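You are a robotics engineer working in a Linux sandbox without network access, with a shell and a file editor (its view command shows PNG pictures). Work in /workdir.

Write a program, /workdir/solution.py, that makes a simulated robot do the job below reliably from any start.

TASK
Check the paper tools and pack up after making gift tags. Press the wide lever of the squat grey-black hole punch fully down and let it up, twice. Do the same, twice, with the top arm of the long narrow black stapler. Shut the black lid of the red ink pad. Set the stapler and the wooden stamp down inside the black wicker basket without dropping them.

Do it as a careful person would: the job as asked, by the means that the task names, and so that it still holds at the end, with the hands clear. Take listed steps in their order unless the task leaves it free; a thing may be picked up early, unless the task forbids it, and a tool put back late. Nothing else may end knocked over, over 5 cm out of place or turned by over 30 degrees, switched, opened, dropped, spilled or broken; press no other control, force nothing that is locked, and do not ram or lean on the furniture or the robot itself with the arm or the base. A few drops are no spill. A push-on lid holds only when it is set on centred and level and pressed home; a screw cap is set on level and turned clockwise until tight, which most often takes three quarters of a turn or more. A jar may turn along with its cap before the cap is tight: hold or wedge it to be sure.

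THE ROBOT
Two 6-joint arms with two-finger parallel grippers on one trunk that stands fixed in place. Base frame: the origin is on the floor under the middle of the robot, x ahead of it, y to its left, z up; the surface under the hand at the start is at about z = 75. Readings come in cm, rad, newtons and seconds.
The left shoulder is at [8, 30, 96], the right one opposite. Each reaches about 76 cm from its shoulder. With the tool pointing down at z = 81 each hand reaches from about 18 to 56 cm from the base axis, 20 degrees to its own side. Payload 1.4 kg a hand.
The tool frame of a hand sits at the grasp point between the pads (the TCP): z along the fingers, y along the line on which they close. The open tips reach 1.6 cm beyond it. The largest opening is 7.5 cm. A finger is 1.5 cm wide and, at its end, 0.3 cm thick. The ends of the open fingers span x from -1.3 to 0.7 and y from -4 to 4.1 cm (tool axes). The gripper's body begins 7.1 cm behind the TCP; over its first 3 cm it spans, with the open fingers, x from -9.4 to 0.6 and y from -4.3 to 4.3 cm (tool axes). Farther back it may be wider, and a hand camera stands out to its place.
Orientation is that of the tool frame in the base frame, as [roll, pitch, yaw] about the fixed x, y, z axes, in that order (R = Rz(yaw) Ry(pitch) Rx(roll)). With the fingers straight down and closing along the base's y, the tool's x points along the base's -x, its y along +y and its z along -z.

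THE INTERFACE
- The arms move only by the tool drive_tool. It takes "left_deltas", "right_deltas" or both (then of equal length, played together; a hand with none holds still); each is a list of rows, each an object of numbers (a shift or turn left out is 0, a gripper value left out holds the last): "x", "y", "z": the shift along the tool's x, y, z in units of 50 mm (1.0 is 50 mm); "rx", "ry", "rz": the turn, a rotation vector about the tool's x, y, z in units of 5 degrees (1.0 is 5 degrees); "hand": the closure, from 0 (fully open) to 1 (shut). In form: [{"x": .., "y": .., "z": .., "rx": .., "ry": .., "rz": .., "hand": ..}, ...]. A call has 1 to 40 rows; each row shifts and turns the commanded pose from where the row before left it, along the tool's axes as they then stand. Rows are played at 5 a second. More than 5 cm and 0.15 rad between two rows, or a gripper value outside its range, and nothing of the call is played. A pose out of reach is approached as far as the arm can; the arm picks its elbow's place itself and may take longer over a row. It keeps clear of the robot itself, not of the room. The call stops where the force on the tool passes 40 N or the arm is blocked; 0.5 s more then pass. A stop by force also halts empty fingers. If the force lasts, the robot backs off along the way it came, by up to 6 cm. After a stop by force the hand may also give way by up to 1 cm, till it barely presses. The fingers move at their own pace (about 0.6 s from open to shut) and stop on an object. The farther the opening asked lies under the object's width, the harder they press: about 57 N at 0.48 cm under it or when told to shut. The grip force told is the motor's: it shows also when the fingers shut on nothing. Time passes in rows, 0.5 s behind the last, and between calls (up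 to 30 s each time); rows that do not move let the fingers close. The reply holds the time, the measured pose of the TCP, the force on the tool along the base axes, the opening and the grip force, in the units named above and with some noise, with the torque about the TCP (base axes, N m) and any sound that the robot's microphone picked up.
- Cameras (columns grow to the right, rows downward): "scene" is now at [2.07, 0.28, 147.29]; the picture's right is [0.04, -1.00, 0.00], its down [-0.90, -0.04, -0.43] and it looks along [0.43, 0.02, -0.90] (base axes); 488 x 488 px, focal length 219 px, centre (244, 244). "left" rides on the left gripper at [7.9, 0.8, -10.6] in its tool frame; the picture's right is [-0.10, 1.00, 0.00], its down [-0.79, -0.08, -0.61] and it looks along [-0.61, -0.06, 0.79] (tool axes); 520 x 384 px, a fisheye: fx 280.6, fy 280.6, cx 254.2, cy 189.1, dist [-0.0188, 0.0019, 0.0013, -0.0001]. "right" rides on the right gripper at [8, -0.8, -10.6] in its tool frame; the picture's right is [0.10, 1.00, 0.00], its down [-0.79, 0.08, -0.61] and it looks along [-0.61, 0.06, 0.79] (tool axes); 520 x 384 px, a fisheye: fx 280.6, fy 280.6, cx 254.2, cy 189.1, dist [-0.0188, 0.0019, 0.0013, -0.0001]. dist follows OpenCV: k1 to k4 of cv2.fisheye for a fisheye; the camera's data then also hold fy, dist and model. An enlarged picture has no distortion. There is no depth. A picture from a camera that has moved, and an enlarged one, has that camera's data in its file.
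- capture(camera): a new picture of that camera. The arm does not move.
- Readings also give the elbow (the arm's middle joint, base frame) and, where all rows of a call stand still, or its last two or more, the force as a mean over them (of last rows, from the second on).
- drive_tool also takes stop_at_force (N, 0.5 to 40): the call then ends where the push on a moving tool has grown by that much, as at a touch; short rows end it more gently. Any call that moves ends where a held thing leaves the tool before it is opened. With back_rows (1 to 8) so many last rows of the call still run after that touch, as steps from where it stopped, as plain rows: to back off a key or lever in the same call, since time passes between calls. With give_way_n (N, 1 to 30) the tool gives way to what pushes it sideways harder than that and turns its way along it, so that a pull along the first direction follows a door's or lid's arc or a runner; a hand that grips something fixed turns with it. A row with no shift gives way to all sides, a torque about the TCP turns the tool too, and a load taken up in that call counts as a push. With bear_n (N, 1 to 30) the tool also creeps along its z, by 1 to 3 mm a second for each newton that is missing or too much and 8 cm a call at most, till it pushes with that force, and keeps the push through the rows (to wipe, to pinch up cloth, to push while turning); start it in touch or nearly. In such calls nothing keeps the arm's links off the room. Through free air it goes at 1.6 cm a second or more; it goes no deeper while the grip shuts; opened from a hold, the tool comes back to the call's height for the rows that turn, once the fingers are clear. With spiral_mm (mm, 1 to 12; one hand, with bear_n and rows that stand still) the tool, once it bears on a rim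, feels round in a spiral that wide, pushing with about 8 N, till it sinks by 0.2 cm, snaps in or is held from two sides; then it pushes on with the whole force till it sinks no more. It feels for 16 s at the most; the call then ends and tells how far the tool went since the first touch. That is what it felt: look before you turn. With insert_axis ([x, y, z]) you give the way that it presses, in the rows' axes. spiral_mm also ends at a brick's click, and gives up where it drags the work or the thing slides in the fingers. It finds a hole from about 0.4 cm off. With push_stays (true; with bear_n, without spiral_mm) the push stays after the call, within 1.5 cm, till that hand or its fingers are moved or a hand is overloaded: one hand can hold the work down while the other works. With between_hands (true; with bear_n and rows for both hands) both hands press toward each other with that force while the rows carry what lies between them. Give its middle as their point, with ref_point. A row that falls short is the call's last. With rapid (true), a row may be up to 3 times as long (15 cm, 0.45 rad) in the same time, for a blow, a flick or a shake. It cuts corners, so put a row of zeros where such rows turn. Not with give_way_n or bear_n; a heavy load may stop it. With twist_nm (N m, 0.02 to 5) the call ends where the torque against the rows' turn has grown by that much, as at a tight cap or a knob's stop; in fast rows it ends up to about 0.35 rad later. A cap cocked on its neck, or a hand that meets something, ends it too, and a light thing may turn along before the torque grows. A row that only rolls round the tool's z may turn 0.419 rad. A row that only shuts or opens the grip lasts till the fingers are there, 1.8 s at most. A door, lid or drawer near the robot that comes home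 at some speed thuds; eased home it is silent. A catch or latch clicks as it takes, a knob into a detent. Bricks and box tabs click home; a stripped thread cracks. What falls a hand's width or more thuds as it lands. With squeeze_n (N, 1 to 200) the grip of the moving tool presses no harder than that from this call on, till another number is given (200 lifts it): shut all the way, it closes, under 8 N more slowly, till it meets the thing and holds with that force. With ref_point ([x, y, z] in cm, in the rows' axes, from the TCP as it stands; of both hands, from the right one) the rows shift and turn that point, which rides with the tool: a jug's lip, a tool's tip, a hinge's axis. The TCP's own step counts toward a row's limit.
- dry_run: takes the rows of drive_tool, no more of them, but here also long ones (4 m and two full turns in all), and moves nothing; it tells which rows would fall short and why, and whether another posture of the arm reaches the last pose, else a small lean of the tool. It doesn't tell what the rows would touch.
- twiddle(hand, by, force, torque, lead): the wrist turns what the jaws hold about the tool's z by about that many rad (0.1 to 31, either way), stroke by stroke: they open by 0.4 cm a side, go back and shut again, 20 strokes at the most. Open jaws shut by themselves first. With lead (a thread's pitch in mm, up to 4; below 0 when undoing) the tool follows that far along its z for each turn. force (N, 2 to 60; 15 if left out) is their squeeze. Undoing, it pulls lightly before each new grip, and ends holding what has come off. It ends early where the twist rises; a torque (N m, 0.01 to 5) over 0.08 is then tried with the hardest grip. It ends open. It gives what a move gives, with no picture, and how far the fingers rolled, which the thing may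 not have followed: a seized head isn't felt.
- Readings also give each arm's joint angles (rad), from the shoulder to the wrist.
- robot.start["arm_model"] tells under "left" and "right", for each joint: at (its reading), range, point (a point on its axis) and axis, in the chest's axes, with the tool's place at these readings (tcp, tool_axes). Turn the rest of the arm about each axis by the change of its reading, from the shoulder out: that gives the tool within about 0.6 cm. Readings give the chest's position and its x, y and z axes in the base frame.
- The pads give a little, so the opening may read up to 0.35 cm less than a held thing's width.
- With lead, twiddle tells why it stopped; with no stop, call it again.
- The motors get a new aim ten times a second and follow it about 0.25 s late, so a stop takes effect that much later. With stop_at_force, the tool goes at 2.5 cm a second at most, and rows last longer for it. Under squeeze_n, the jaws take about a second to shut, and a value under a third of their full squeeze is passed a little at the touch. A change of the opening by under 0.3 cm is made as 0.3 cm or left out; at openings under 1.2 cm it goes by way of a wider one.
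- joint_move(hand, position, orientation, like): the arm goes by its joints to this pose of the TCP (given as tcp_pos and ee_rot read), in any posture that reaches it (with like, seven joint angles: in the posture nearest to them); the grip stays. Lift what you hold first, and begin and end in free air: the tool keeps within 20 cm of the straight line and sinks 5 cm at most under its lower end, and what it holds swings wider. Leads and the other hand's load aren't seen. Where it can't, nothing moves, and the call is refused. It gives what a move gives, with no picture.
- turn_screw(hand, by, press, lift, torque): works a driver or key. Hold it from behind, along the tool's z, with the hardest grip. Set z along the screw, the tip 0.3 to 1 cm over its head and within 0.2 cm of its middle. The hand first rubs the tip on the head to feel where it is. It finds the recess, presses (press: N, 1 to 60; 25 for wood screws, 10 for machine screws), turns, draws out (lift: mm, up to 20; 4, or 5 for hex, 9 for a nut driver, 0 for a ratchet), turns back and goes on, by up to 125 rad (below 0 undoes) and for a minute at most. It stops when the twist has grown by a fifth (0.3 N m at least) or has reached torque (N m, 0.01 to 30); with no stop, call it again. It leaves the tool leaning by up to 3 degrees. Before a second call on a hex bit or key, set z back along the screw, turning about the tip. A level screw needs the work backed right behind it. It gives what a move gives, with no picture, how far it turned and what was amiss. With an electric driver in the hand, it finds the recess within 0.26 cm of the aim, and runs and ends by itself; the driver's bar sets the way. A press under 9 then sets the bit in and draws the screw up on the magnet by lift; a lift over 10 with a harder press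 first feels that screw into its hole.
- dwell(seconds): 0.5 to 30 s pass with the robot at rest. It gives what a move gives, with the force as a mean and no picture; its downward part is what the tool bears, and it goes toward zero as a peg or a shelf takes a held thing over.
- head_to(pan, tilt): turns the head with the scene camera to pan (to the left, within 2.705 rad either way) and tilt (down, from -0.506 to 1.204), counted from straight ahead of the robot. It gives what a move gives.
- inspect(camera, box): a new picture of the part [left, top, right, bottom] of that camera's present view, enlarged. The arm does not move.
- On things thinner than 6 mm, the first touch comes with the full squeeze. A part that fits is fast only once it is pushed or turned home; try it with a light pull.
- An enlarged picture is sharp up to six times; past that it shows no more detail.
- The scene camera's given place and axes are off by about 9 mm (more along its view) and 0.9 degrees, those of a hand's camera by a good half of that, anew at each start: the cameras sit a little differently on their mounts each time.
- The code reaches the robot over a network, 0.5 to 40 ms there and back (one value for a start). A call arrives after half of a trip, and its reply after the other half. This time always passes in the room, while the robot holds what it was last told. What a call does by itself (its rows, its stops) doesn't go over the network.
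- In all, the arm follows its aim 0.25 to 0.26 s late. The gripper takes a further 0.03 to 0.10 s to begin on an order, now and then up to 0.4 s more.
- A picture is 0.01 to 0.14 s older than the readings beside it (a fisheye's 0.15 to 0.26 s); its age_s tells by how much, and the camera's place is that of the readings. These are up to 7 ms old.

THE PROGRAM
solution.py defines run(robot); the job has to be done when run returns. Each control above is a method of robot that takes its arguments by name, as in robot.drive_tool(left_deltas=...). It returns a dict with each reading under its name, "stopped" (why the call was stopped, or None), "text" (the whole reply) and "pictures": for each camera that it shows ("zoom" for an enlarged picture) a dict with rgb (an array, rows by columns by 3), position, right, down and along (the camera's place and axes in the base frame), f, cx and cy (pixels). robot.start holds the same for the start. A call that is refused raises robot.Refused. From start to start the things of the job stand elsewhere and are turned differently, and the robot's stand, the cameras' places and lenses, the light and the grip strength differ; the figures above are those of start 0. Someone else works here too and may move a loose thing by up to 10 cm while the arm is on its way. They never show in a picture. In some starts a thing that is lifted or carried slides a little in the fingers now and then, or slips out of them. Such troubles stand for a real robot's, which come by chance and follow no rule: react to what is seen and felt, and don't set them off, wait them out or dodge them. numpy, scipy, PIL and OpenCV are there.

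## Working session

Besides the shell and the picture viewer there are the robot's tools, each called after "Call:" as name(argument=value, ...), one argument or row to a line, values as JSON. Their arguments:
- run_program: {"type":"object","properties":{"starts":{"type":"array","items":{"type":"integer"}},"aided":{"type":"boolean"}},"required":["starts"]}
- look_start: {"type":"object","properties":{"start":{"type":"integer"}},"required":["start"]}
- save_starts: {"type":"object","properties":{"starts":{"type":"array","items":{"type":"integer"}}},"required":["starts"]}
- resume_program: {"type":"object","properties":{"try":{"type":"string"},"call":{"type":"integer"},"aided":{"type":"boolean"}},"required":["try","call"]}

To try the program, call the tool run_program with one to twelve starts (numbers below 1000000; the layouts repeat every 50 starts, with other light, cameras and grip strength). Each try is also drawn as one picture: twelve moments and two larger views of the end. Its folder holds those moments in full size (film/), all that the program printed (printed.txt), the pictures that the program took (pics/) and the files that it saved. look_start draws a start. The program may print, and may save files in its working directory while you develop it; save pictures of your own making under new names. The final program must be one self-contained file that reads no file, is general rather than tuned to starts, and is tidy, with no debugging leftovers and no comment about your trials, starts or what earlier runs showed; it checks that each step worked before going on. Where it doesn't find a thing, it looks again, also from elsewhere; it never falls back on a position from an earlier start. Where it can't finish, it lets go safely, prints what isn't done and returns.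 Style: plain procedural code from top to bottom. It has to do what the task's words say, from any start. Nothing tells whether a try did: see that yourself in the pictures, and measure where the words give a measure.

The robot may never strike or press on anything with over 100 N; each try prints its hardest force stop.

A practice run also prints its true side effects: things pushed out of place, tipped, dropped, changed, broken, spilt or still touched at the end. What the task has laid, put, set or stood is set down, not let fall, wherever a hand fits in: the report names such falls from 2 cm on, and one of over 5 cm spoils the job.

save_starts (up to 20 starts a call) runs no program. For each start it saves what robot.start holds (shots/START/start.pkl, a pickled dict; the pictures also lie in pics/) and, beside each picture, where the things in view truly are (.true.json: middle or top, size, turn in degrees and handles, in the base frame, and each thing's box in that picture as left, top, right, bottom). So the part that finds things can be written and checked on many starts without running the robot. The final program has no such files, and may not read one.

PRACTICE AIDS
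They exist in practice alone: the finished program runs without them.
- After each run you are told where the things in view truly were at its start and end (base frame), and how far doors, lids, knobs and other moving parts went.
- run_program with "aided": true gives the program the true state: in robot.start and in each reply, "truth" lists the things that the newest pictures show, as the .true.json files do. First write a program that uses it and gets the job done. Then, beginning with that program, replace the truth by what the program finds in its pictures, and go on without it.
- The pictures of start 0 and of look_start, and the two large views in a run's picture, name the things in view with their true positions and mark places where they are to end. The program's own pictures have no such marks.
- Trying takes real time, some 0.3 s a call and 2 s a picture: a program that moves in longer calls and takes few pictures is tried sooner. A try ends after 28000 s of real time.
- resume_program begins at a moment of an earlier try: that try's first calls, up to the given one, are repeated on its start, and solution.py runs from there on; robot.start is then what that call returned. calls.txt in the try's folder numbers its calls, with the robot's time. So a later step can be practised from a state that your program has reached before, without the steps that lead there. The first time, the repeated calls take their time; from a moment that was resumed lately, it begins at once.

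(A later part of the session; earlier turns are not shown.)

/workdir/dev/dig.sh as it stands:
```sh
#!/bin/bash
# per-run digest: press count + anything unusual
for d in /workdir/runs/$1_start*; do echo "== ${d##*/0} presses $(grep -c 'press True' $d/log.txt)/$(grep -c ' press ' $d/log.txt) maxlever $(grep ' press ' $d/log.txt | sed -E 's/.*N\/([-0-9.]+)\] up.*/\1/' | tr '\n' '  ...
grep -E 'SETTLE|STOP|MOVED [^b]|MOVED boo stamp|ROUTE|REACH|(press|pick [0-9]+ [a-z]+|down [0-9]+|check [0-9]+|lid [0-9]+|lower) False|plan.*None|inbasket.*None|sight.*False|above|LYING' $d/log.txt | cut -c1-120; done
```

Call:
run_program(
  starts=[350,355,357,359,362,363,365,369,373,374,375,379],
  aided=true,
)

```text
start 350: the program ran to its end; ended at 471 s after 226 calls; force stops 0; side effects: none; picture: runs/047_start350/film.png
truly, at the start (base frame, cm): hole punch lever middle [38.0, -20.0, 80.8], turned to -0.0 degrees (shut 0.0, open 16.0); stapler arm middle [48.2, -5.5, 79.1], turned to -0.0 degrees (shut 0.0, open 9.0); ink pad lid middle [56.9, -24.0, 79.4], turned to 100.0 degrees (shut 0.0, open 180.0); stapler middle [48.2, -5.6, 76.6], turned 90.0 degrees; boo basket middle [50.0, 20.0, 84.6], turned 0.0 degrees; boo stamp middle [56.4, -4.0, 78.6], turned -75.0 degrees; hole punch middle [37.0, -20.0, 76.9], turned 90.0 degrees; ink pad middle [52.0, -24.0, 75.7], turned -90.0 degrees; pouch of peanut butter cups middle [65.5, -42.5, 84.7], turned -112.0 degrees; wooden gift tag middle [40.0, 60.0, 75.2], turned -90.0 degrees; wooden gift tag middle [60.0, 60.0, 75.2], turned -90.0 degrees; tumbler lid middle [63.5, -61.5, 92.0], turned -80.0 degrees; halloween tumbler middle [63.5, -61.5, 83.6], turned -80.0 degrees; black bath bomb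 box middle [74.8, -4.8, 80.4], turned -79.0 degrees; straw middle [55.8, -70.0, 75.4], turned -87.0 degrees
truly, at the end (base frame, cm): hole punch lever middle [38.0, -20.0, 80.8], turned to -0.0 degrees (shut 0.0, open 16.0); stapler arm middle [54.6, 22.1, 79.7], turned to -0.0 degrees (shut 0.0, open 9.0); ink pad lid middle [51.9, -24.0, 76.7], turned to -0.0 degrees (shut 0.0, open 180.0); stapler middle [54.4, 22.1, 77.2], turned 0.0 degrees; boo basket middle [50.2, 20.0, 84.6], turned 0.0 degrees; boo stamp middle [42.4, 15.5, 79.2], turned 164.0 degrees; wooden gift tag middle [40.0, 60.0, 75.2], turned -90.0 degrees; tumbler lid middle [63.5, -61.5, 92.0], turned -80.0 degrees; hole punch middle [37.0, -20.0, 76.9], turned 90.0 degrees; halloween tumbler middle [63.5, -61.5, 83.6], turned -80.0 degrees; pouch of peanut butter cups middle [65.5, -42.5, 84.7], turned -112.0 degrees; wooden gift tag middle [60.0, 60.0, 75.2], turned -90.0 degrees; ink pad middle [51.9, -24.0, 75.7], turned -90.0 degrees; straw middle [55.8, -70.0, 75.4], turned -87.0 degrees
truly, parts that move: hole punch lever turns from 0 (shut) to 16 (open) degrees: -0 at the start, -0 to 16 on the way, -0 at the end; stapler arm turns from 0 (shut) to 9 (open) degrees: -0 at the start, -0 to 9 on the way, -0 at the end; ink pad lid turns from 0 (shut) to 180 (open) degrees: 100 at the start, -0 to 100 on the way, -0 at the end; bath bomb box flap turns from 0 (shut) to 150 (open) degrees: 0 at the start, 0 to 0 on the way, 0 at the end
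All done.

start 355: the program ran to its end; ended at 352 s after 178 calls; force stops 0; side effects: none; picture: runs/047_start355/film.png
truly, at the start (base frame, cm): hole punch lever middle [43.0, -20.0, 80.8], turned to -0.0 degrees (shut 0.0, open 16.0); stapler arm middle [41.5, 0.9, 79.1], turned to -0.0 degrees (shut 0.0, open 9.0); ink pad lid middle [61.9, -24.0, 79.4], turned to 100.0 degrees (shut 0.0, open 180.0); stapler middle [41.6, 0.9, 76.6], turned -177.0 degrees; boo basket middle [45.1, 25.3, 84.6], turned -99.0 degrees; boo stamp middle [58.7, -8.8, 78.6], turned -147.0 degrees; hole punch middle [42.0, -20.0, 76.9], turned 90.0 degrees; ink pad middle [57.0, -24.0, 75.7], turned -90.0 degrees; wooden gift tag middle [45.0, 60.0, 75.2], turned -90.0 degrees; pouch of peanut butter cups middle [70.5, -42.5, 84.7], turned -112.0 degrees; wooden gift tag middle [65.0, 60.0, 75.2], turned -90.0 degrees; tumbler lid middle [68.5, -61.5, 92.0], turned -80.0 degrees; halloween tumbler middle [68.5, -61.5, 83.6], turned -80.0 degrees
truly, at the end (base frame, cm): hole punch lever middle [43.0, -20.0, 80.8], turned to -0.0 degrees (shut 0.0, open 16.0); stapler arm middle [46.6, 30.3, 79.7], turned to -0.0 degrees (shut 0.0, open 9.0); ink pad lid middle [56.9, -24.0, 76.7], turned to -0.0 degrees (shut 0.0, open 180.0); stapler middle [46.6, 30.5, 77.2], turned -119.0 degrees; boo basket middle [45.7, 26.0, 84.6], turned -99.0 degrees; boo stamp middle [47.2, 20.1, 79.2], turned -177.0 degrees; wooden gift tag middle [45.0, 60.0, 75.2], turned -90.0 degrees; hole punch middle [42.0, -20.0, 76.9], turned 90.0 degrees; tumbler lid middle [68.5, -61.5, 92.0], turned -80.0 degrees; ink pad middle [56.9, -24.0, 75.7], turned -90.0 degrees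; halloween tumbler middle [68.5, -61.5, 83.6], turned -80.0 degrees
truly, parts that move: hole punch lever turns from 0 (shut) to 16 (open) degrees: -0 at the start, -0 to 16 on the way, -0 at the end; stapler arm turns from 0 (shut) to 9 (open) degrees: -0 at the start, -0 to 9 on the way, -0 at the end; ink pad lid turns from 0 (shut) to 180 (open) degrees: 100 at the start, -0 to 100 on the way, -0 at the end; bath bomb box flap turns from 0 (shut) to 150 (open) degrees: 0 at the start, 0 to 0 on the way, 0 at the end
All done.

start 357: the program ran to its end; ended at 414 s after 200 calls; force stops 0; side effects: none; picture: runs/047_start357/film.png
truly, at the start (base frame, cm): hole punch lever middle [48.0, -15.0, 80.8], turned to -0.0 degrees (shut 0.0, open 16.0); stapler arm middle [50.4, -2.7, 79.1], turned to -0.0 degrees (shut 0.0, open 9.0); ink pad lid middle [66.9, -19.0, 79.4], turned to 100.0 degrees (shut 0.0, open 180.0); stapler middle [50.3, -2.7, 76.6], turned 12.0 degrees; boo basket middle [56.6, 35.0, 84.6], turned -90.0 degrees; boo stamp middle [64.3, -7.8, 78.6], turned -52.0 degrees; hole punch middle [47.0, -15.0, 76.9], turned 90.0 degrees; ink pad middle [62.0, -19.0, 75.7], turned -90.0 degrees; pouch of peanut butter cups middle [75.5, -37.5, 84.7], turned -112.0 degrees; wooden gift tag middle [50.0, 65.0, 75.2], turned -90.0 degrees; halloween tumbler middle [73.5, -56.5, 83.6], turned -80.0 degrees; tumbler lid middle [73.5, -56.5, 92.0], turned -80.0 degrees
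truly, at the end (base frame, cm): hole punch lever middle [48.0, -15.0, 80.8], turned to -0.0 degrees (shut 0.0, open 16.0); stapler arm middle [55.9, 39.7, 79.7], turned to -0.0 degrees (shut 0.0, open 9.0); ink pad lid middle [61.9, -19.0, 76.7], turned to -0.0 degrees (shut 0.0, open 180.0); stapler middle [55.9, 39.5, 77.2], turned 101.0 degrees; boo basket middle [56.6, 35.0, 84.6], turned -90.0 degrees; boo stamp middle [58.7, 28.1, 79.2], turned -70.0 degrees; wooden gift tag middle [50.0, 65.0, 75.2], turned -90.0 degrees; hole punch middle [47.0, -15.0, 76.9], turned 90.0 degrees
truly, parts that move: hole punch lever turns from 0 (shut) to 16 (open) degrees: -0 at the start, -0 to 16 on the way, -0 at the end; stapler arm turns from 0 (shut) to 9 (open) degrees: -0 at the start, -0 to 9 on the way, -0 at the end; ink pad lid turns from 0 (shut) to 180 (open) degrees: 100 at the start, -0 to 100 on the way, -0 at the end; bath bomb box flap turns from 0 (shut) to 150 (open) degrees: 0 at the start, 0 to 0 on the way, 0 at the end
All done.

start 359: the program ran to its end; ended at 355 s after 188 calls; force stops 0; side effects: none; picture: runs/047_start359/film.png
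truly, at the start (base frame, cm): hole punch lever middle [38.0, -10.0, 80.8], turned to -0.0 degrees (shut 0.0, open 16.0); stapler arm middle [43.4, 3.2, 79.1], turned to -0.0 degrees (shut 0.0, open 9.0); ink pad lid middle [56.9, -14.0, 79.4], turned to 100.0 degrees (shut 0.0, open 180.0); stapler middle [43.5, 3.2, 76.6], turned -172.0 degrees; boo basket middle [43.8, 34.2, 84.6], turned -104.0 degrees; boo stamp middle [55.1, 8.2, 78.6], turned 111.0 degrees; hole punch middle [37.0, -10.0, 76.9], turned 90.0 degrees; ink pad middle [52.0, -14.0, 75.7], turned -90.0 degrees; pouch of peanut butter cups middle [65.5, -32.5, 84.7], turned -112.0 degrees; tumbler lid middle [63.5, -51.5, 92.0], turned -80.0 degrees; halloween tumbler middle [63.5, -51.5, 83.6], turned -80.0 degrees; straw middle [55.8, -60.0, 75.4], turned -87.0 degrees; wooden gift tag middle [40.0, 70.0, 75.2], turned -90.0 degrees; pouch of crispy chocolates middle [80.0, -41.5, 84.5], turned -102.0 degrees; black bath bomb box middle [74.8, 5.2, 80.4], turned -79.0 degrees
truly, at the end (base frame, cm): hole punch lever middle [38.0, -10.0, 80.8], turned to -0.0 degrees (shut 0.0, open 16.0); stapler arm middle [40.5, 30.7, 79.7], turned to -0.0 degrees (shut 0.0, open 9.0); ink pad lid middle [51.8, -14.0, 76.7], turned to -0.0 degrees (shut 0.0, open 180.0); stapler middle [40.5, 30.6, 77.2], turned 79.0 degrees; boo basket middle [43.8, 34.2, 84.6], turned -104.0 degrees; boo stamp middle [47.9, 41.6, 79.2], turned 169.0 degrees; wooden gift tag middle [40.0, 70.0, 75.2], turned -90.0 degrees; tumbler lid middle [63.5, -51.5, 92.0], turned -80.0 degrees; halloween tumbler middle [63.5, -51.5, 83.6], turned -80.0 degrees; straw middle [55.8, -60.0, 75.4], turned -87.0 degrees; pouch of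 peanut butter cups middle [65.5, -32.5, 84.7], turned -112.0 degrees
truly, parts that move: hole punch lever turns from 0 (shut) to 16 (open) degrees: -0 at the start, -0 to 16 on the way, -0 at the end; stapler arm turns from 0 (shut) to 9 (open) degrees: -0 at the start, -0 to 9 on the way, -0 at the end; ink pad lid turns from 0 (shut) to 180 (open) degrees: 100 at the start, -0 to 100 on the way, -0 at the end; bath bomb box flap turns from 0 (shut) to 150 (open) degrees: 0 at the start, 0 to 0 on the way, 0 at the end
All done.

start 362: the program ran to its end; ended at 320 s after 165 calls; force stops 0; side effects: none; picture: runs/047_start362/film.png
truly, at the start (base frame, cm): hole punch lever middle [43.0, -10.0, 80.8], turned to -0.0 degrees (shut 0.0, open 16.0); stapler arm middle [45.6, 4.9, 79.1], turned to -0.0 degrees (shut 0.0, open 9.0); ink pad lid middle [61.9, -14.0, 79.4], turned to 100.0 degrees (shut 0.0, open 180.0); stapler middle [45.6, 5.0, 76.6], turned -104.0 degrees; boo basket middle [55.0, 30.0, 84.6], turned 0.0 degrees; boo stamp middle [62.0, 10.4, 78.6], turned 133.0 degrees; hole punch middle [42.0, -10.0, 76.9], turned 90.0 degrees; ink pad middle [57.0, -14.0, 75.7], turned -90.0 degrees; pouch of peanut butter cups middle [70.5, -32.5, 84.7], turned -112.0 degrees; tumbler lid middle [68.5, -51.5, 92.0], turned -80.0 degrees; halloween tumbler middle [68.5, -51.5, 83.6], turned -80.0 degrees; straw middle [60.8, -60.0, 75.4], turned -87.0 degrees; wooden gift tag middle [45.0, 70.0, 75.2], turned -90.0 degrees
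truly, at the end (base frame, cm): hole punch lever middle [43.0, -10.0, 80.8], turned to -0.0 degrees (shut 0.0, open 16.0); stapler arm middle [58.8, 32.3, 79.7], turned to -0.0 degrees (shut 0.0, open 9.0); ink pad lid middle [56.8, -14.0, 76.7], turned to -0.0 degrees (shut 0.0, open 180.0); stapler middle [58.9, 32.4, 77.2], turned -164.0 degrees; boo basket middle [55.0, 30.0, 84.6], turned 0.0 degrees; boo stamp middle [64.3, 26.2, 79.2], turned 119.0 degrees; wooden gift tag middle [45.0, 70.0, 75.2], turned -90.0 degrees; tumbler lid middle [68.5, -51.5, 92.0], turned -80.0 degrees; straw middle [60.8, -60.0, 75.4], turned -87.0 degrees; halloween tumbler middle [68.5, -51.5, 83.6], turned -80.0 degrees
truly, parts that move: hole punch lever turns from 0 (shut) to 16 (open) degrees: -0 at the start, -0 to 16 on the way, -0 at the end; stapler arm turns from 0 (shut) to 9 (open) degrees: -0 at the start, -0 to 9 on the way, -0 at the end; ink pad lid turns from 0 (shut) to 180 (open) degrees: 100 at the start, -0 to 100 on the way, -0 at the end; bath bomb box flap turns from 0 (shut) to 150 (open) degrees: 0 at the start, 0 to 0 on the way, 0 at the end
All done.

start 363: the program ran to its end; ended at 335 s after 173 calls; force stops 0; side effects: none; picture: runs/047_start363/film.png
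truly, at the start (base frame, cm): hole punch lever middle [43.0, -20.0, 80.8], turned to -0.0 degrees (shut 0.0, open 16.0); stapler arm middle [46.0, -5.1, 79.1], turned to -0.0 degrees (shut 0.0, open 9.0); ink pad lid middle [61.9, -24.0, 79.4], turned to 100.0 degrees (shut 0.0, open 180.0); stapler middle [45.9, -5.2, 76.6], turned 39.0 degrees; boo basket middle [55.0, 20.0, 84.6], turned 0.0 degrees; boo stamp middle [58.9, -13.3, 78.6], turned 2.0 degrees; hole punch middle [42.0, -20.0, 76.9], turned 90.0 degrees; ink pad middle [57.0, -24.0, 75.7], turned -90.0 degrees; wooden gift tag middle [45.0, 60.0, 75.2], turned -90.0 degrees; pouch of peanut butter cups middle [70.5, -42.5, 84.7], turned -112.0 degrees; wooden gift tag middle [65.0, 60.0, 75.2], turned -90.0 degrees; tumbler lid middle [68.5, -61.5, 92.0], turned -80.0 degrees; halloween tumbler middle [68.5, -61.5, 83.6], turned -80.0 degrees
truly, at the end (base frame, cm): hole punch lever middle [43.0, -20.0, 80.8], turned to -0.0 degrees (shut 0.0, open 16.0); stapler arm middle [58.7, 19.8, 79.7], turned to -0.0 degrees (shut 0.0, open 9.0); ink pad lid middle [56.9, -24.0, 76.7], turned to -0.0 degrees (shut 0.0, open 180.0); stapler middle [58.5, 19.7, 77.2], turned 25.0 degrees; boo basket middle [55.3, 20.0, 84.6], turned 0.0 degrees; boo stamp middle [65.1, 13.5, 79.2], turned 1.0 degrees; wooden gift tag middle [45.0, 60.0, 75.2], turned -90.0 degrees; hole punch middle [42.0, -20.0, 76.9], turned 90.0 degrees; tumbler lid middle [68.5, -61.5, 92.0], turned -80.0 degrees; halloween tumbler middle [68.5, -61.5, 83.6], turned -80.0 degrees
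truly, parts that move: hole punch lever turns from 0 (shut) to 16 (open) degrees: -0 at the start, -0 to 16 on the way, -0 at the end; stapler arm turns from 0 (shut) to 9 (open) degrees: -0 at the start, -0 to 9 on the way, -0 at the end; ink pad lid turns from 0 (shut) to 180 (open) degrees: 100 at the start, -0 to 100 on the way, -0 at the end; bath bomb box flap turns from 0 (shut) to 150 (open) degrees: 0 at the start, 0 to 0 on the way, 0 at the end
All done.

start 365: the program ran to its end; ended at 335 s after 179 calls; force stops 0; side effects: none; picture: runs/047_start365/film.png
truly, at the start (base frame, cm): hole punch lever middle [38.0, -15.0, 80.8], turned to -0.0 degrees (shut 0.0, open 16.0); stapler arm middle [43.3, 2.7, 79.1], turned to -0.0 degrees (shut 0.0, open 9.0); ink pad lid middle [56.9, -19.0, 79.4], turned to 100.0 degrees (shut 0.0, open 180.0); stapler middle [43.2, 2.6, 76.6], turned 56.0 degrees; boo basket middle [50.0, 25.0, 84.6], turned 0.0 degrees; boo stamp middle [56.6, -1.7, 78.6], turned -65.0 degrees; hole punch middle [37.0, -15.0, 76.9], turned 90.0 degrees; ink pad middle [52.0, -19.0, 75.7], turned -90.0 degrees; pouch of peanut butter cups middle [65.5, -37.5, 84.7], turned -112.0 degrees; tumbler lid middle [63.5, -56.5, 92.0], turned -80.0 degrees; halloween tumbler middle [63.5, -56.5, 83.6], turned -80.0 degrees; wooden gift tag middle [40.0, 65.0, 75.2], turned -90.0 degrees; straw middle [55.8, -65.0, 75.4], turned -87.0 degrees; wooden gift tag middle [60.0, 65.0, 75.2], turned -90.0 degrees; pouch of crispy chocolates middle [80.0, -46.5, 84.5], turned -102.0 degrees
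truly, at the end (base frame, cm): hole punch lever middle [38.0, -15.0, 80.8], turned to -0.0 degrees (shut 0.0, open 16.0); stapler arm middle [46.2, 26.7, 79.7], turned to -0.0 degrees (shut 0.0, open 9.0); ink pad lid middle [51.9, -19.0, 76.7], turned to -0.0 degrees (shut 0.0, open 180.0); stapler middle [46.3, 26.7, 77.2], turned 177.0 degrees; boo basket middle [50.0, 25.0, 84.6], turned 0.0 degrees; boo stamp middle [59.0, 20.9, 79.2], turned -50.0 degrees; wooden gift tag middle [40.0, 65.0, 75.2], turned -90.0 degrees; tumbler lid middle [63.5, -56.5, 92.0], turned -80.0 degrees; halloween tumbler middle [63.5, -56.5, 83.6], turned -80.0 degrees; straw middle [55.8, -65.0, 75.4], turned -87.0 degrees; pouch of peanut butter cups middle [65.5, -37.5, 84.7], turned -112.0 degrees; hole punch middle [37.0, -15.0, 76.9], turned 90.0 degrees; wooden gift tag middle [60.0, 65.0, 75.2], turned -90.0 degrees
truly, parts that move: hole punch lever turns from 0 (shut) to 16 (open) degrees: -0 at the start, -0 to 16 on the way, -0 at the end; stapler arm turns from 0 (shut) to 9 (open) degrees: -0 at the start, -0 to 9 on the way, -0 at the end; ink pad lid turns from 0 (shut) to 180 (open) degrees: 100 at the start, -0 to 100 on the way, -0 at the end; bath bomb box flap turns from 0 (shut) to 150 (open) degrees: 0 at the start, 0 to 0 on the way, 0 at the end
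All done.

start 369: the program ran to its end; ended at 338 s after 179 calls; force stops 0; side effects: none; picture: runs/047_start369/film.png
truly, at the start (base frame, cm): hole punch lever middle [43.0, -15.0, 80.8], turned to -0.0 degrees (shut 0.0, open 16.0); stapler arm middle [47.3, -1.5, 79.1], turned to -0.0 degrees (shut 0.0, open 9.0); ink pad lid middle [61.9, -19.0, 79.4], turned to 100.0 degrees (shut 0.0, open 180.0); stapler middle [47.4, -1.5, 76.6], turned 170.0 degrees; boo basket middle [49.5, 29.3, 84.6], turned -105.0 degrees; boo stamp middle [58.5, -1.4, 78.6], turned -104.0 degrees; hole punch middle [42.0, -15.0, 76.9], turned 90.0 degrees; ink pad middle [57.0, -19.0, 75.7], turned -90.0 degrees; pouch of peanut butter cups middle [70.5, -37.5, 84.7], turned -112.0 degrees; wooden gift tag middle [45.0, 65.0, 75.2], turned -90.0 degrees; tumbler lid middle [68.5, -56.5, 92.0], turned -80.0 degrees; halloween tumbler middle [68.5, -56.5, 83.6], turned -80.0 degrees; straw middle [60.8, -65.0, 75.4], turned -87.0 degrees
truly, at the end (base frame, cm): hole punch lever middle [43.0, -15.0, 80.8], turned to -0.0 degrees (shut 0.0, open 16.0); stapler arm middle [48.5, 26.5, 79.7], turned to -0.0 degrees (shut 0.0, open 9.0); ink pad lid middle [56.8, -19.0, 76.7], turned to -0.0 degrees (shut 0.0, open 180.0); stapler middle [48.5, 26.4, 77.2], turned 95.0 degrees; boo basket middle [49.5, 29.3, 84.6], turned -105.0 degrees; boo stamp middle [56.4, 35.3, 79.2], turned -74.0 degrees; wooden gift tag middle [45.0, 65.0, 75.2], turned -90.0 degrees; tumbler lid middle [68.5, -56.5, 92.0], turned -80.0 degrees; straw middle [60.8, -65.0, 75.4], turned -87.0 degrees; halloween tumbler middle [68.5, -56.5, 83.6], turned -80.0 degrees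; hole punch middle [42.0, -15.0, 76.9], turned 90.0 degrees
truly, parts that move: hole punch lever turns from 0 (shut) to 16 (open) degrees: -0 at the start, -0 to 16 on the way, -0 at the end; stapler arm turns from 0 (shut) to 9 (open) degrees: -0 at the start, -0 to 9 on the way, -0 at the end; ink pad lid turns from 0 (shut) to 180 (open) degrees: 100 at the start, -0 to 100 on the way, -0 at the end; bath bomb box flap turns from 0 (shut) to 150 (open) degrees: 0 at the start, 0 to 0 on the way, 0 at the end
All done.

start 373: the program ran to its end; ended at 334 s after 168 calls; force stops 0; side effects: none; picture: runs/047_start373/film.png
truly, at the start (base frame, cm): hole punch lever middle [43.0, -15.0, 80.8], turned to -0.0 degrees (shut 0.0, open 16.0); stapler arm middle [39.7, 1.0, 79.1], turned to -0.0 degrees (shut 0.0, open 9.0); ink pad lid middle [61.9, -19.0, 79.4], turned to 100.0 degrees (shut 0.0, open 180.0); stapler middle [39.6, 0.9, 76.6], turned 23.0 degrees; boo basket middle [50.3, 37.0, 84.6], turned 167.0 degrees; boo stamp middle [62.5, 6.7, 78.6], turned 111.0 degrees; hole punch middle [42.0, -15.0, 76.9], turned 90.0 degrees; ink pad middle [57.0, -19.0, 75.7], turned -90.0 degrees; pouch of peanut butter cups middle [70.5, -37.5, 84.7], turned -112.0 degrees; wooden gift tag middle [45.0, 65.0, 75.2], turned -90.0 degrees; tumbler lid middle [68.5, -56.5, 92.0], turned -80.0 degrees; halloween tumbler middle [68.5, -56.5, 83.6], turned -80.0 degrees; wooden gift tag middle [65.0, 65.0, 75.2], turned -90.0 degrees; straw middle [60.8, -65.0, 75.4], turned -87.0 degrees; black bath bomb box middle [79.8, 0.2, 80.4], turned -79.0 degrees
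truly, at the end (base frame, cm): hole punch lever middle [43.0, -15.0, 80.8], turned to -0.0 degrees (shut 0.0, open 16.0); stapler arm middle [54.7, 35.4, 79.7], turned to -0.0 degrees (shut 0.0, open 9.0); ink pad lid middle [56.8, -19.0, 76.7], turned to -0.0 degrees (shut 0.0, open 180.0); stapler middle [54.5, 35.4, 77.2], turned -7.0 degrees; boo basket middle [50.5, 37.0, 84.6], turned 167.0 degrees; boo stamp middle [45.2, 44.5, 79.2], turned -105.0 degrees; wooden gift tag middle [45.0, 65.0, 75.2], turned -90.0 degrees; tumbler lid middle [68.5, -56.5, 92.0], turned -80.0 degrees; hole punch middle [42.0, -15.0, 76.9], turned 90.0 degrees; halloween tumbler middle [68.5, -56.5, 83.6], turned -80.0 degrees; straw middle [60.8, -65.0, 75.4], turned -87.0 degrees
truly, parts that move: hole punch lever turns from 0 (shut) to 16 (open) degrees: -0 at the start, -0 to 16 on the way, -0 at the end; stapler arm turns from 0 (shut) to 9 (open) degrees: -0 at the start, -0 to 9 on the way, -0 at the end; ink pad lid turns from 0 (shut) to 180 (open) degrees: 100 at the start, -0 to 100 on the way, -0 at the end; bath bomb box flap turns from 0 (shut) to 150 (open) degrees: 0 at the start, 0 to 0 on the way, 0 at the end
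All done.

start 374: the program ran to its end; ended at 424 s after 261 calls; force stops 0; side effects: none; picture: runs/047_start374/film.png
truly, at the start (base frame, cm): hole punch lever middle [48.0, -15.0, 80.8], turned to -0.0 degrees (shut 0.0, open 16.0); stapler arm middle [42.1, 2.3, 79.1], turned to -0.0 degrees (shut 0.0, open 9.0); ink pad lid middle [66.9, -19.0, 79.4], turned to 100.0 degrees (shut 0.0, open 180.0); stapler middle [42.0, 2.4, 76.6], turned -68.0 degrees; boo basket middle [58.4, 37.0, 84.6], turned -12.0 degrees; boo stamp middle [64.8, 14.6, 78.6], turned 74.0 degrees; hole punch middle [47.0, -15.0, 76.9], turned 90.0 degrees; ink pad middle [62.0, -19.0, 75.7], turned -90.0 degrees; pouch of peanut butter cups middle [75.5, -37.5, 84.7], turned -112.0 degrees; wooden gift tag middle [50.0, 65.0, 75.2], turned -90.0 degrees; tumbler lid middle [73.5, -56.5, 92.0], turned -80.0 degrees; halloween tumbler middle [73.5, -56.5, 83.6], turned -80.0 degrees
truly, at the end (base frame, cm): hole punch lever middle [48.0, -15.0, 80.8], turned to -0.0 degrees (shut 0.0, open 16.0); stapler arm middle [62.7, 34.5, 79.7], turned to -0.0 degrees (shut 0.0, open 9.0); ink pad lid middle [61.9, -19.1, 76.7], turned to -0.0 degrees (shut 0.0, open 180.0); stapler middle [62.6, 34.5, 77.2], turned -8.0 degrees; boo basket middle [58.7, 37.0, 84.6], turned -12.0 degrees; boo stamp middle [63.3, 42.7, 79.2], turned 74.0 degrees; wooden gift tag middle [50.0, 65.0, 75.2], turned -90.0 degrees
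truly, parts that move: hole punch lever turns from 0 (shut) to 16 (open) degrees: -0 at the start, -0 to 16 on the way, -0 at the end; stapler arm turns from 0 (shut) to 9 (open) degrees: -0 at the start, -0 to 9 on the way, -0 at the end; ink pad lid turns from 0 (shut) to 180 (open) degrees: 100 at the start, -0 to 100 on the way, -0 at the end; bath bomb box flap turns from 0 (shut) to 150 (open) degrees: 0 at the start, 0 to 0 on the way, 0 at the end
All done.

start 375: the program ran to its end; ended at 333 s after 169 calls; force stops 0; side effects: none; picture: runs/047_start375/film.png
truly, at the start (base frame, cm): hole punch lever middle [43.0, -20.0, 80.8], turned to -0.0 degrees (shut 0.0, open 16.0); stapler arm middle [39.7, -4.2, 79.1], turned to -0.0 degrees (shut 0.0, open 9.0); ink pad lid middle [61.9, -24.0, 79.4], turned to 100.0 degrees (shut 0.0, open 180.0); stapler middle [39.7, -4.1, 76.6], turned -102.0 degrees; boo basket middle [55.0, 20.0, 84.6], turned 0.0 degrees; boo stamp middle [63.3, -3.7, 78.6], turned 37.0 degrees; hole punch middle [42.0, -20.0, 76.9], turned 90.0 degrees; ink pad middle [57.0, -24.0, 75.7], turned -90.0 degrees; wooden gift tag middle [45.0, 60.0, 75.2], turned -90.0 degrees; pouch of peanut butter cups middle [70.5, -42.5, 84.7], turned -112.0 degrees; wooden gift tag middle [65.0, 60.0, 75.2], turned -90.0 degrees; tumbler lid middle [68.5, -61.5, 92.0], turned -80.0 degrees; halloween tumbler middle [68.5, -61.5, 83.6], turned -80.0 degrees
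truly, at the end (base frame, cm): hole punch lever middle [43.0, -20.0, 80.8], turned to -0.0 degrees (shut 0.0, open 16.0); stapler arm middle [51.3, 21.9, 79.7], turned to -0.0 degrees (shut 0.0, open 9.0); ink pad lid middle [56.9, -24.0, 76.7], turned to -0.0 degrees (shut 0.0, open 180.0); stapler middle [51.1, 21.9, 77.2], turned 3.0 degrees; boo basket middle [55.0, 20.0, 84.6], turned 0.0 degrees; boo stamp middle [65.6, 17.8, 79.2], turned 67.0 degrees; wooden gift tag middle [45.0, 60.0, 75.2], turned -90.0 degrees; hole punch middle [42.0, -20.0, 76.9], turned 90.0 degrees; tumbler lid middle [68.5, -61.5, 92.0], turned -80.0 degrees; ink pad middle [56.9, -24.0, 75.7], turned -90.0 degrees
truly, parts that move: hole punch lever turns from 0 (shut) to 16 (open) degrees: -0 at the start, -0 to 16 on the way, -0 at the end; stapler arm turns from 0 (shut) to 9 (open) degrees: -0 at the start, -0 to 9 on the way, -0 at the end; ink pad lid turns from 0 (shut) to 180 (open) degrees: 100 at the start, -0 to 100 on the way, -0 at the end; bath bomb box flap turns from 0 (shut) to 150 (open) degrees: 0 at the start, 0 to 0 on the way, 0 at the end
All done.

start 379: the program ran to its end; ended at 321 s after 167 calls; force stops 0; side effects: none; picture: runs/047_start379/film.png
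truly, at the start (base frame, cm): hole punch lever middle [38.0, -20.0, 80.8], turned to -0.0 degrees (shut 0.0, open 16.0); stapler arm middle [46.6, -9.8, 79.1], turned to -0.0 degrees (shut 0.0, open 9.0); ink pad lid middle [56.9, -24.0, 79.4], turned to 100.0 degrees (shut 0.0, open 180.0); stapler middle [46.5, -9.8, 76.6], turned 10.0 degrees; boo basket middle [46.9, 30.8, 84.6], turned -91.0 degrees; boo stamp middle [59.3, -5.0, 78.6], turned 71.0 degrees; hole punch middle [37.0, -20.0, 76.9], turned 90.0 degrees; ink pad middle [52.0, -24.0, 75.7], turned -90.0 degrees; pouch of peanut butter cups middle [65.5, -42.5, 84.7], turned -112.0 degrees; wooden gift tag middle [40.0, 60.0, 75.2], turned -90.0 degrees; wooden gift tag middle [60.0, 60.0, 75.2], turned -90.0 degrees; tumbler lid middle [63.5, -61.5, 92.0], turned -80.0 degrees; halloween tumbler middle [63.5, -61.5, 83.6], turned -80.0 degrees; black bath bomb box middle [74.8, -4.8, 80.4], turned -79.0 degrees; straw middle [55.8, -70.0, 75.4], turned -87.0 degrees
truly, at the end (base frame, cm): hole punch lever middle [38.0, -20.0, 80.8], turned to -0.0 degrees (shut 0.0, open 16.0); stapler arm middle [47.8, 35.8, 79.7], turned to -0.0 degrees (shut 0.0, open 9.0); ink pad lid middle [51.9, -24.0, 76.7], turned to -0.0 degrees (shut 0.0, open 180.0); stapler middle [47.8, 35.7, 77.2], turned 85.0 degrees; boo basket middle [47.1, 31.1, 84.6], turned -91.0 degrees; boo stamp middle [53.0, 22.8, 79.2], turned 72.0 degrees; wooden gift tag middle [40.0, 60.0, 75.2], turned -90.0 degrees; tumbler lid middle [63.5, -61.5, 92.0], turned -80.0 degrees; hole punch middle [37.0, -20.0, 76.9], turned 90.0 degrees; halloween tumbler middle [63.5, -61.5, 83.6], turned -80.0 degrees; pouch of peanut butter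 cups middle [65.5, -42.5, 84.7], turned -112.0 degrees; wooden gift tag middle [60.0, 60.0, 75.2], turned -90.0 degrees; ink pad middle [51.9, -24.0, 75.7], turned -90.0 degrees; straw middle [55.8, -70.0, 75.4], turned -87.0 degrees
truly, parts that move: hole punch lever turns from 0 (shut) to 16 (open) degrees: -0 at the start, -0 to 16 on the way, -0 at the end; stapler arm turns from 0 (shut) to 9 (open) degrees: -0 at the start, -0 to 9 on the way, -0 at the end; ink pad lid turns from 0 (shut) to 180 (open) degrees: 100 at the start, -0 to 100 on the way, -0 at the end; bath bomb box flap turns from 0 (shut) to 150 (open) degrees: 0 at the start, 0 to 0 on the way, 0 at the end
All done.
```

```bash
cd /workdir; dev/dig.sh 047 2>&1 | cut -c1-150
```

```text
== 47_start350 presses 4/4 maxlever 16.0 16.0 9.0 9.0  minsight 0.81 mingap 3.3 4.4 4.5 5.1 
356   SETTLE 173 4 [0.1,0.1,0.5] [0.1,0.1,0.1]
== 47_start355 presses 4/4 maxlever 16.0 16.0 9.0 9.0  minsight 0.84 mingap 4.3 3.3 
== 47_start357 presses 4/4 maxlever 16.0 16.0 9.0 9.0  minsight 0.83 mingap 5.1 3.6 5.2 
17   insp stamp[14,-51.1]-80LYING 0.34 
17   insp stamp[-1.4,0.1]-46LYING 0.43 
17   insp stamp[18.8,18.2]-6LYING 0.47 
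17   insp stamp[12.9,-48.9]19LYING 0.43 
17   insp stamp[-1.2,0.5]38LYING 0.38 
17   insp stamp[-1.2,69.2]89LYING 0.48 
== 47_start359 presses 4/4 maxlever 16.0 16.0 9.0 9.0  minsight 0.83 mingap 2.0 5.0 
== 47_start362 presses 4/4 maxlever 16.0 16.0 9.0 9.0  minsight 0.73 mingap 4.6 4.9 
== 47_start363 presses 4/4 maxlever 16.0 16.0 9.0 9.0  minsight 0.87 mingap 3.4 4.5 
== 47_start365 presses 4/4 maxlever 16.0 16.0 9.0 9.0  minsight 0.89 mingap 3.7 3.5 
== 47_start369 presses 4/4 maxlever 16.0 16.0 9.0 9.0  minsight 0.88 mingap 2.4 3.4 
== 47_start373 presses 4/4 maxlever 16.0 16.0 9.0 9.0  minsight 0.87 mingap 4.6 4.5 
== 47_start374 presses 4/4 maxlever 16.0 16.0 9.0 9.0  minsight 0.88 mingap 4.3 4.8 
17   insp stamp[25,-22.6]-23LYING 0.33 
17   insp stamp[20.5,-4.1]47LYING 0.43 
17   insp stamp[15,-8.3]-19LYING 0.39 
17   insp stamp[27.4,-12.7]-78LYING 0.47 
17   insp stamp[24.8,-2.9]-69LYING 0.46 
17   insp stamp[19.8,-3.7]-36LYING 0.4 
94   insp stamp[21.2,-24.2]-47LYING 0.37 
94   insp stamp[22.8,-4.1]9LYING 0.51 
94   insp stamp[18.5,-4.1]47LYING 0.43 
94   insp stamp[25.3,-12.8]-78LYING 0.48 
94   insp stamp[16.6,-3.8]-63LYING 0.51 
94   insp stamp[18.4,-4.9]-49LYING 0.39 
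167   insp stamp[16.7,-5.2]39LYING 0.39 
167   insp stamp[22.7,-24.6]-27LYING 0.35 
167   insp stamp[18.3,-4.3]47LYING 0.44 
167   insp stamp[25,-13]-77LYING 0.48 
167   insp stamp[16.3,-4]-63LYING 0.51 
167   insp stamp[18.1,-5.1]-49LYING 0.38 
226   insp stamp[18.5,-4.1]47LYING 0.43 
226   insp stamp[13,-8.4]-18LYING 0.39 
226   insp stamp[21.2,-24.2]-47LYING 0.35 
226   insp stamp[25.4,-12.8]-78LYING 0.48 
226   insp stamp[16.6,-3.8]-63LYING 0.51 
226   insp stamp[18.3,-4.9]-49LYING 0.41 
226   insp stamp[18.6,-4.1]47LYING 0.44 
226   insp stamp[20.3,-4.5]39LYING 0.41 
226   insp stamp[13,-8.3]-19LYING 0.39 
226   insp stamp[24.8,-12.8]-79LYING 0.47 
226   insp stamp[16.6,-3.8]-63LYING 0.51 
226   insp stamp[18.4,-4.9]-49LYING 0.4 
314   insp stamp[16.7,-5.2]39LYING 0.39 
314   insp stamp[22.7,-24.7]-27LYING 0.34 
314   insp stamp[12.6,-8.6]-18LYING 0.39 
314   insp stamp[24.8,-13]-78LYING 0.48 
314   insp stamp[16.3,-4]-63LYING 0.49 
314   insp stamp[17.4,-4]-35LYING 0.41 
322   insp stamp[24.8,-3.4]28LYING 0.41 
322   insp stamp[22.9,-24]-24LYING 0.3 
322   insp stamp[18.3,-3.9]47LYING 0.46 
322   insp stamp[23.2,-12.8]-83LYING 0.44 
322   insp stamp[16.2,-3.5]-64LYING 0.51 
322   insp stamp[18,-4.7]-49LYING 0.41 
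330   insp stamp[18.1,-5]47LYING 0.43 
330   insp stamp[18.2,-3.3]-43LYING 0.32 
330   insp stamp[22.7,-25]-24LYING 0.32 
330   insp stamp[25.2,-13.4]-76LYING 0.46 
330   insp stamp[16.2,-4.6]-62LYING 0.5 
330   insp stamp[18,-5.7]-50LYING 0.38 
355 above 231 left stamp[-0.3,-0.1]1 0.95
== 47_start375 presses 4/4 maxlever 16.0 16.0 9.0 9.0  minsight 0.88 mingap 2.1 3.6 
== 47_start379 presses 4/4 maxlever 16.0 16.0 9.0 9.0  minsight 0.76 mingap 4.5 3.4 
```

```bash
cd /workdir; cat dev/build.sh; dev/build.sh; wc solution.py; awk 'length>120' solution.py | head; grep -n -i -E "truth|pickle|hook|open\(" solution.py | head
```

```text
#!/bin/bash
cd /workdir/dev
for f in p1_arm p2_see p3_plan p4_job; do cat $f.py; [ $f != p4_job ] && echo; done > ../solution.py
[ "$1" = dev ] && cat hook.py >> ../solution.py
[ -n "$2" ] && cat $2 >> ../solution.py
python3 -m py_compile ../solution.py && rm -rf ../__pycache__
 1547  9830 76451 solution.py
```

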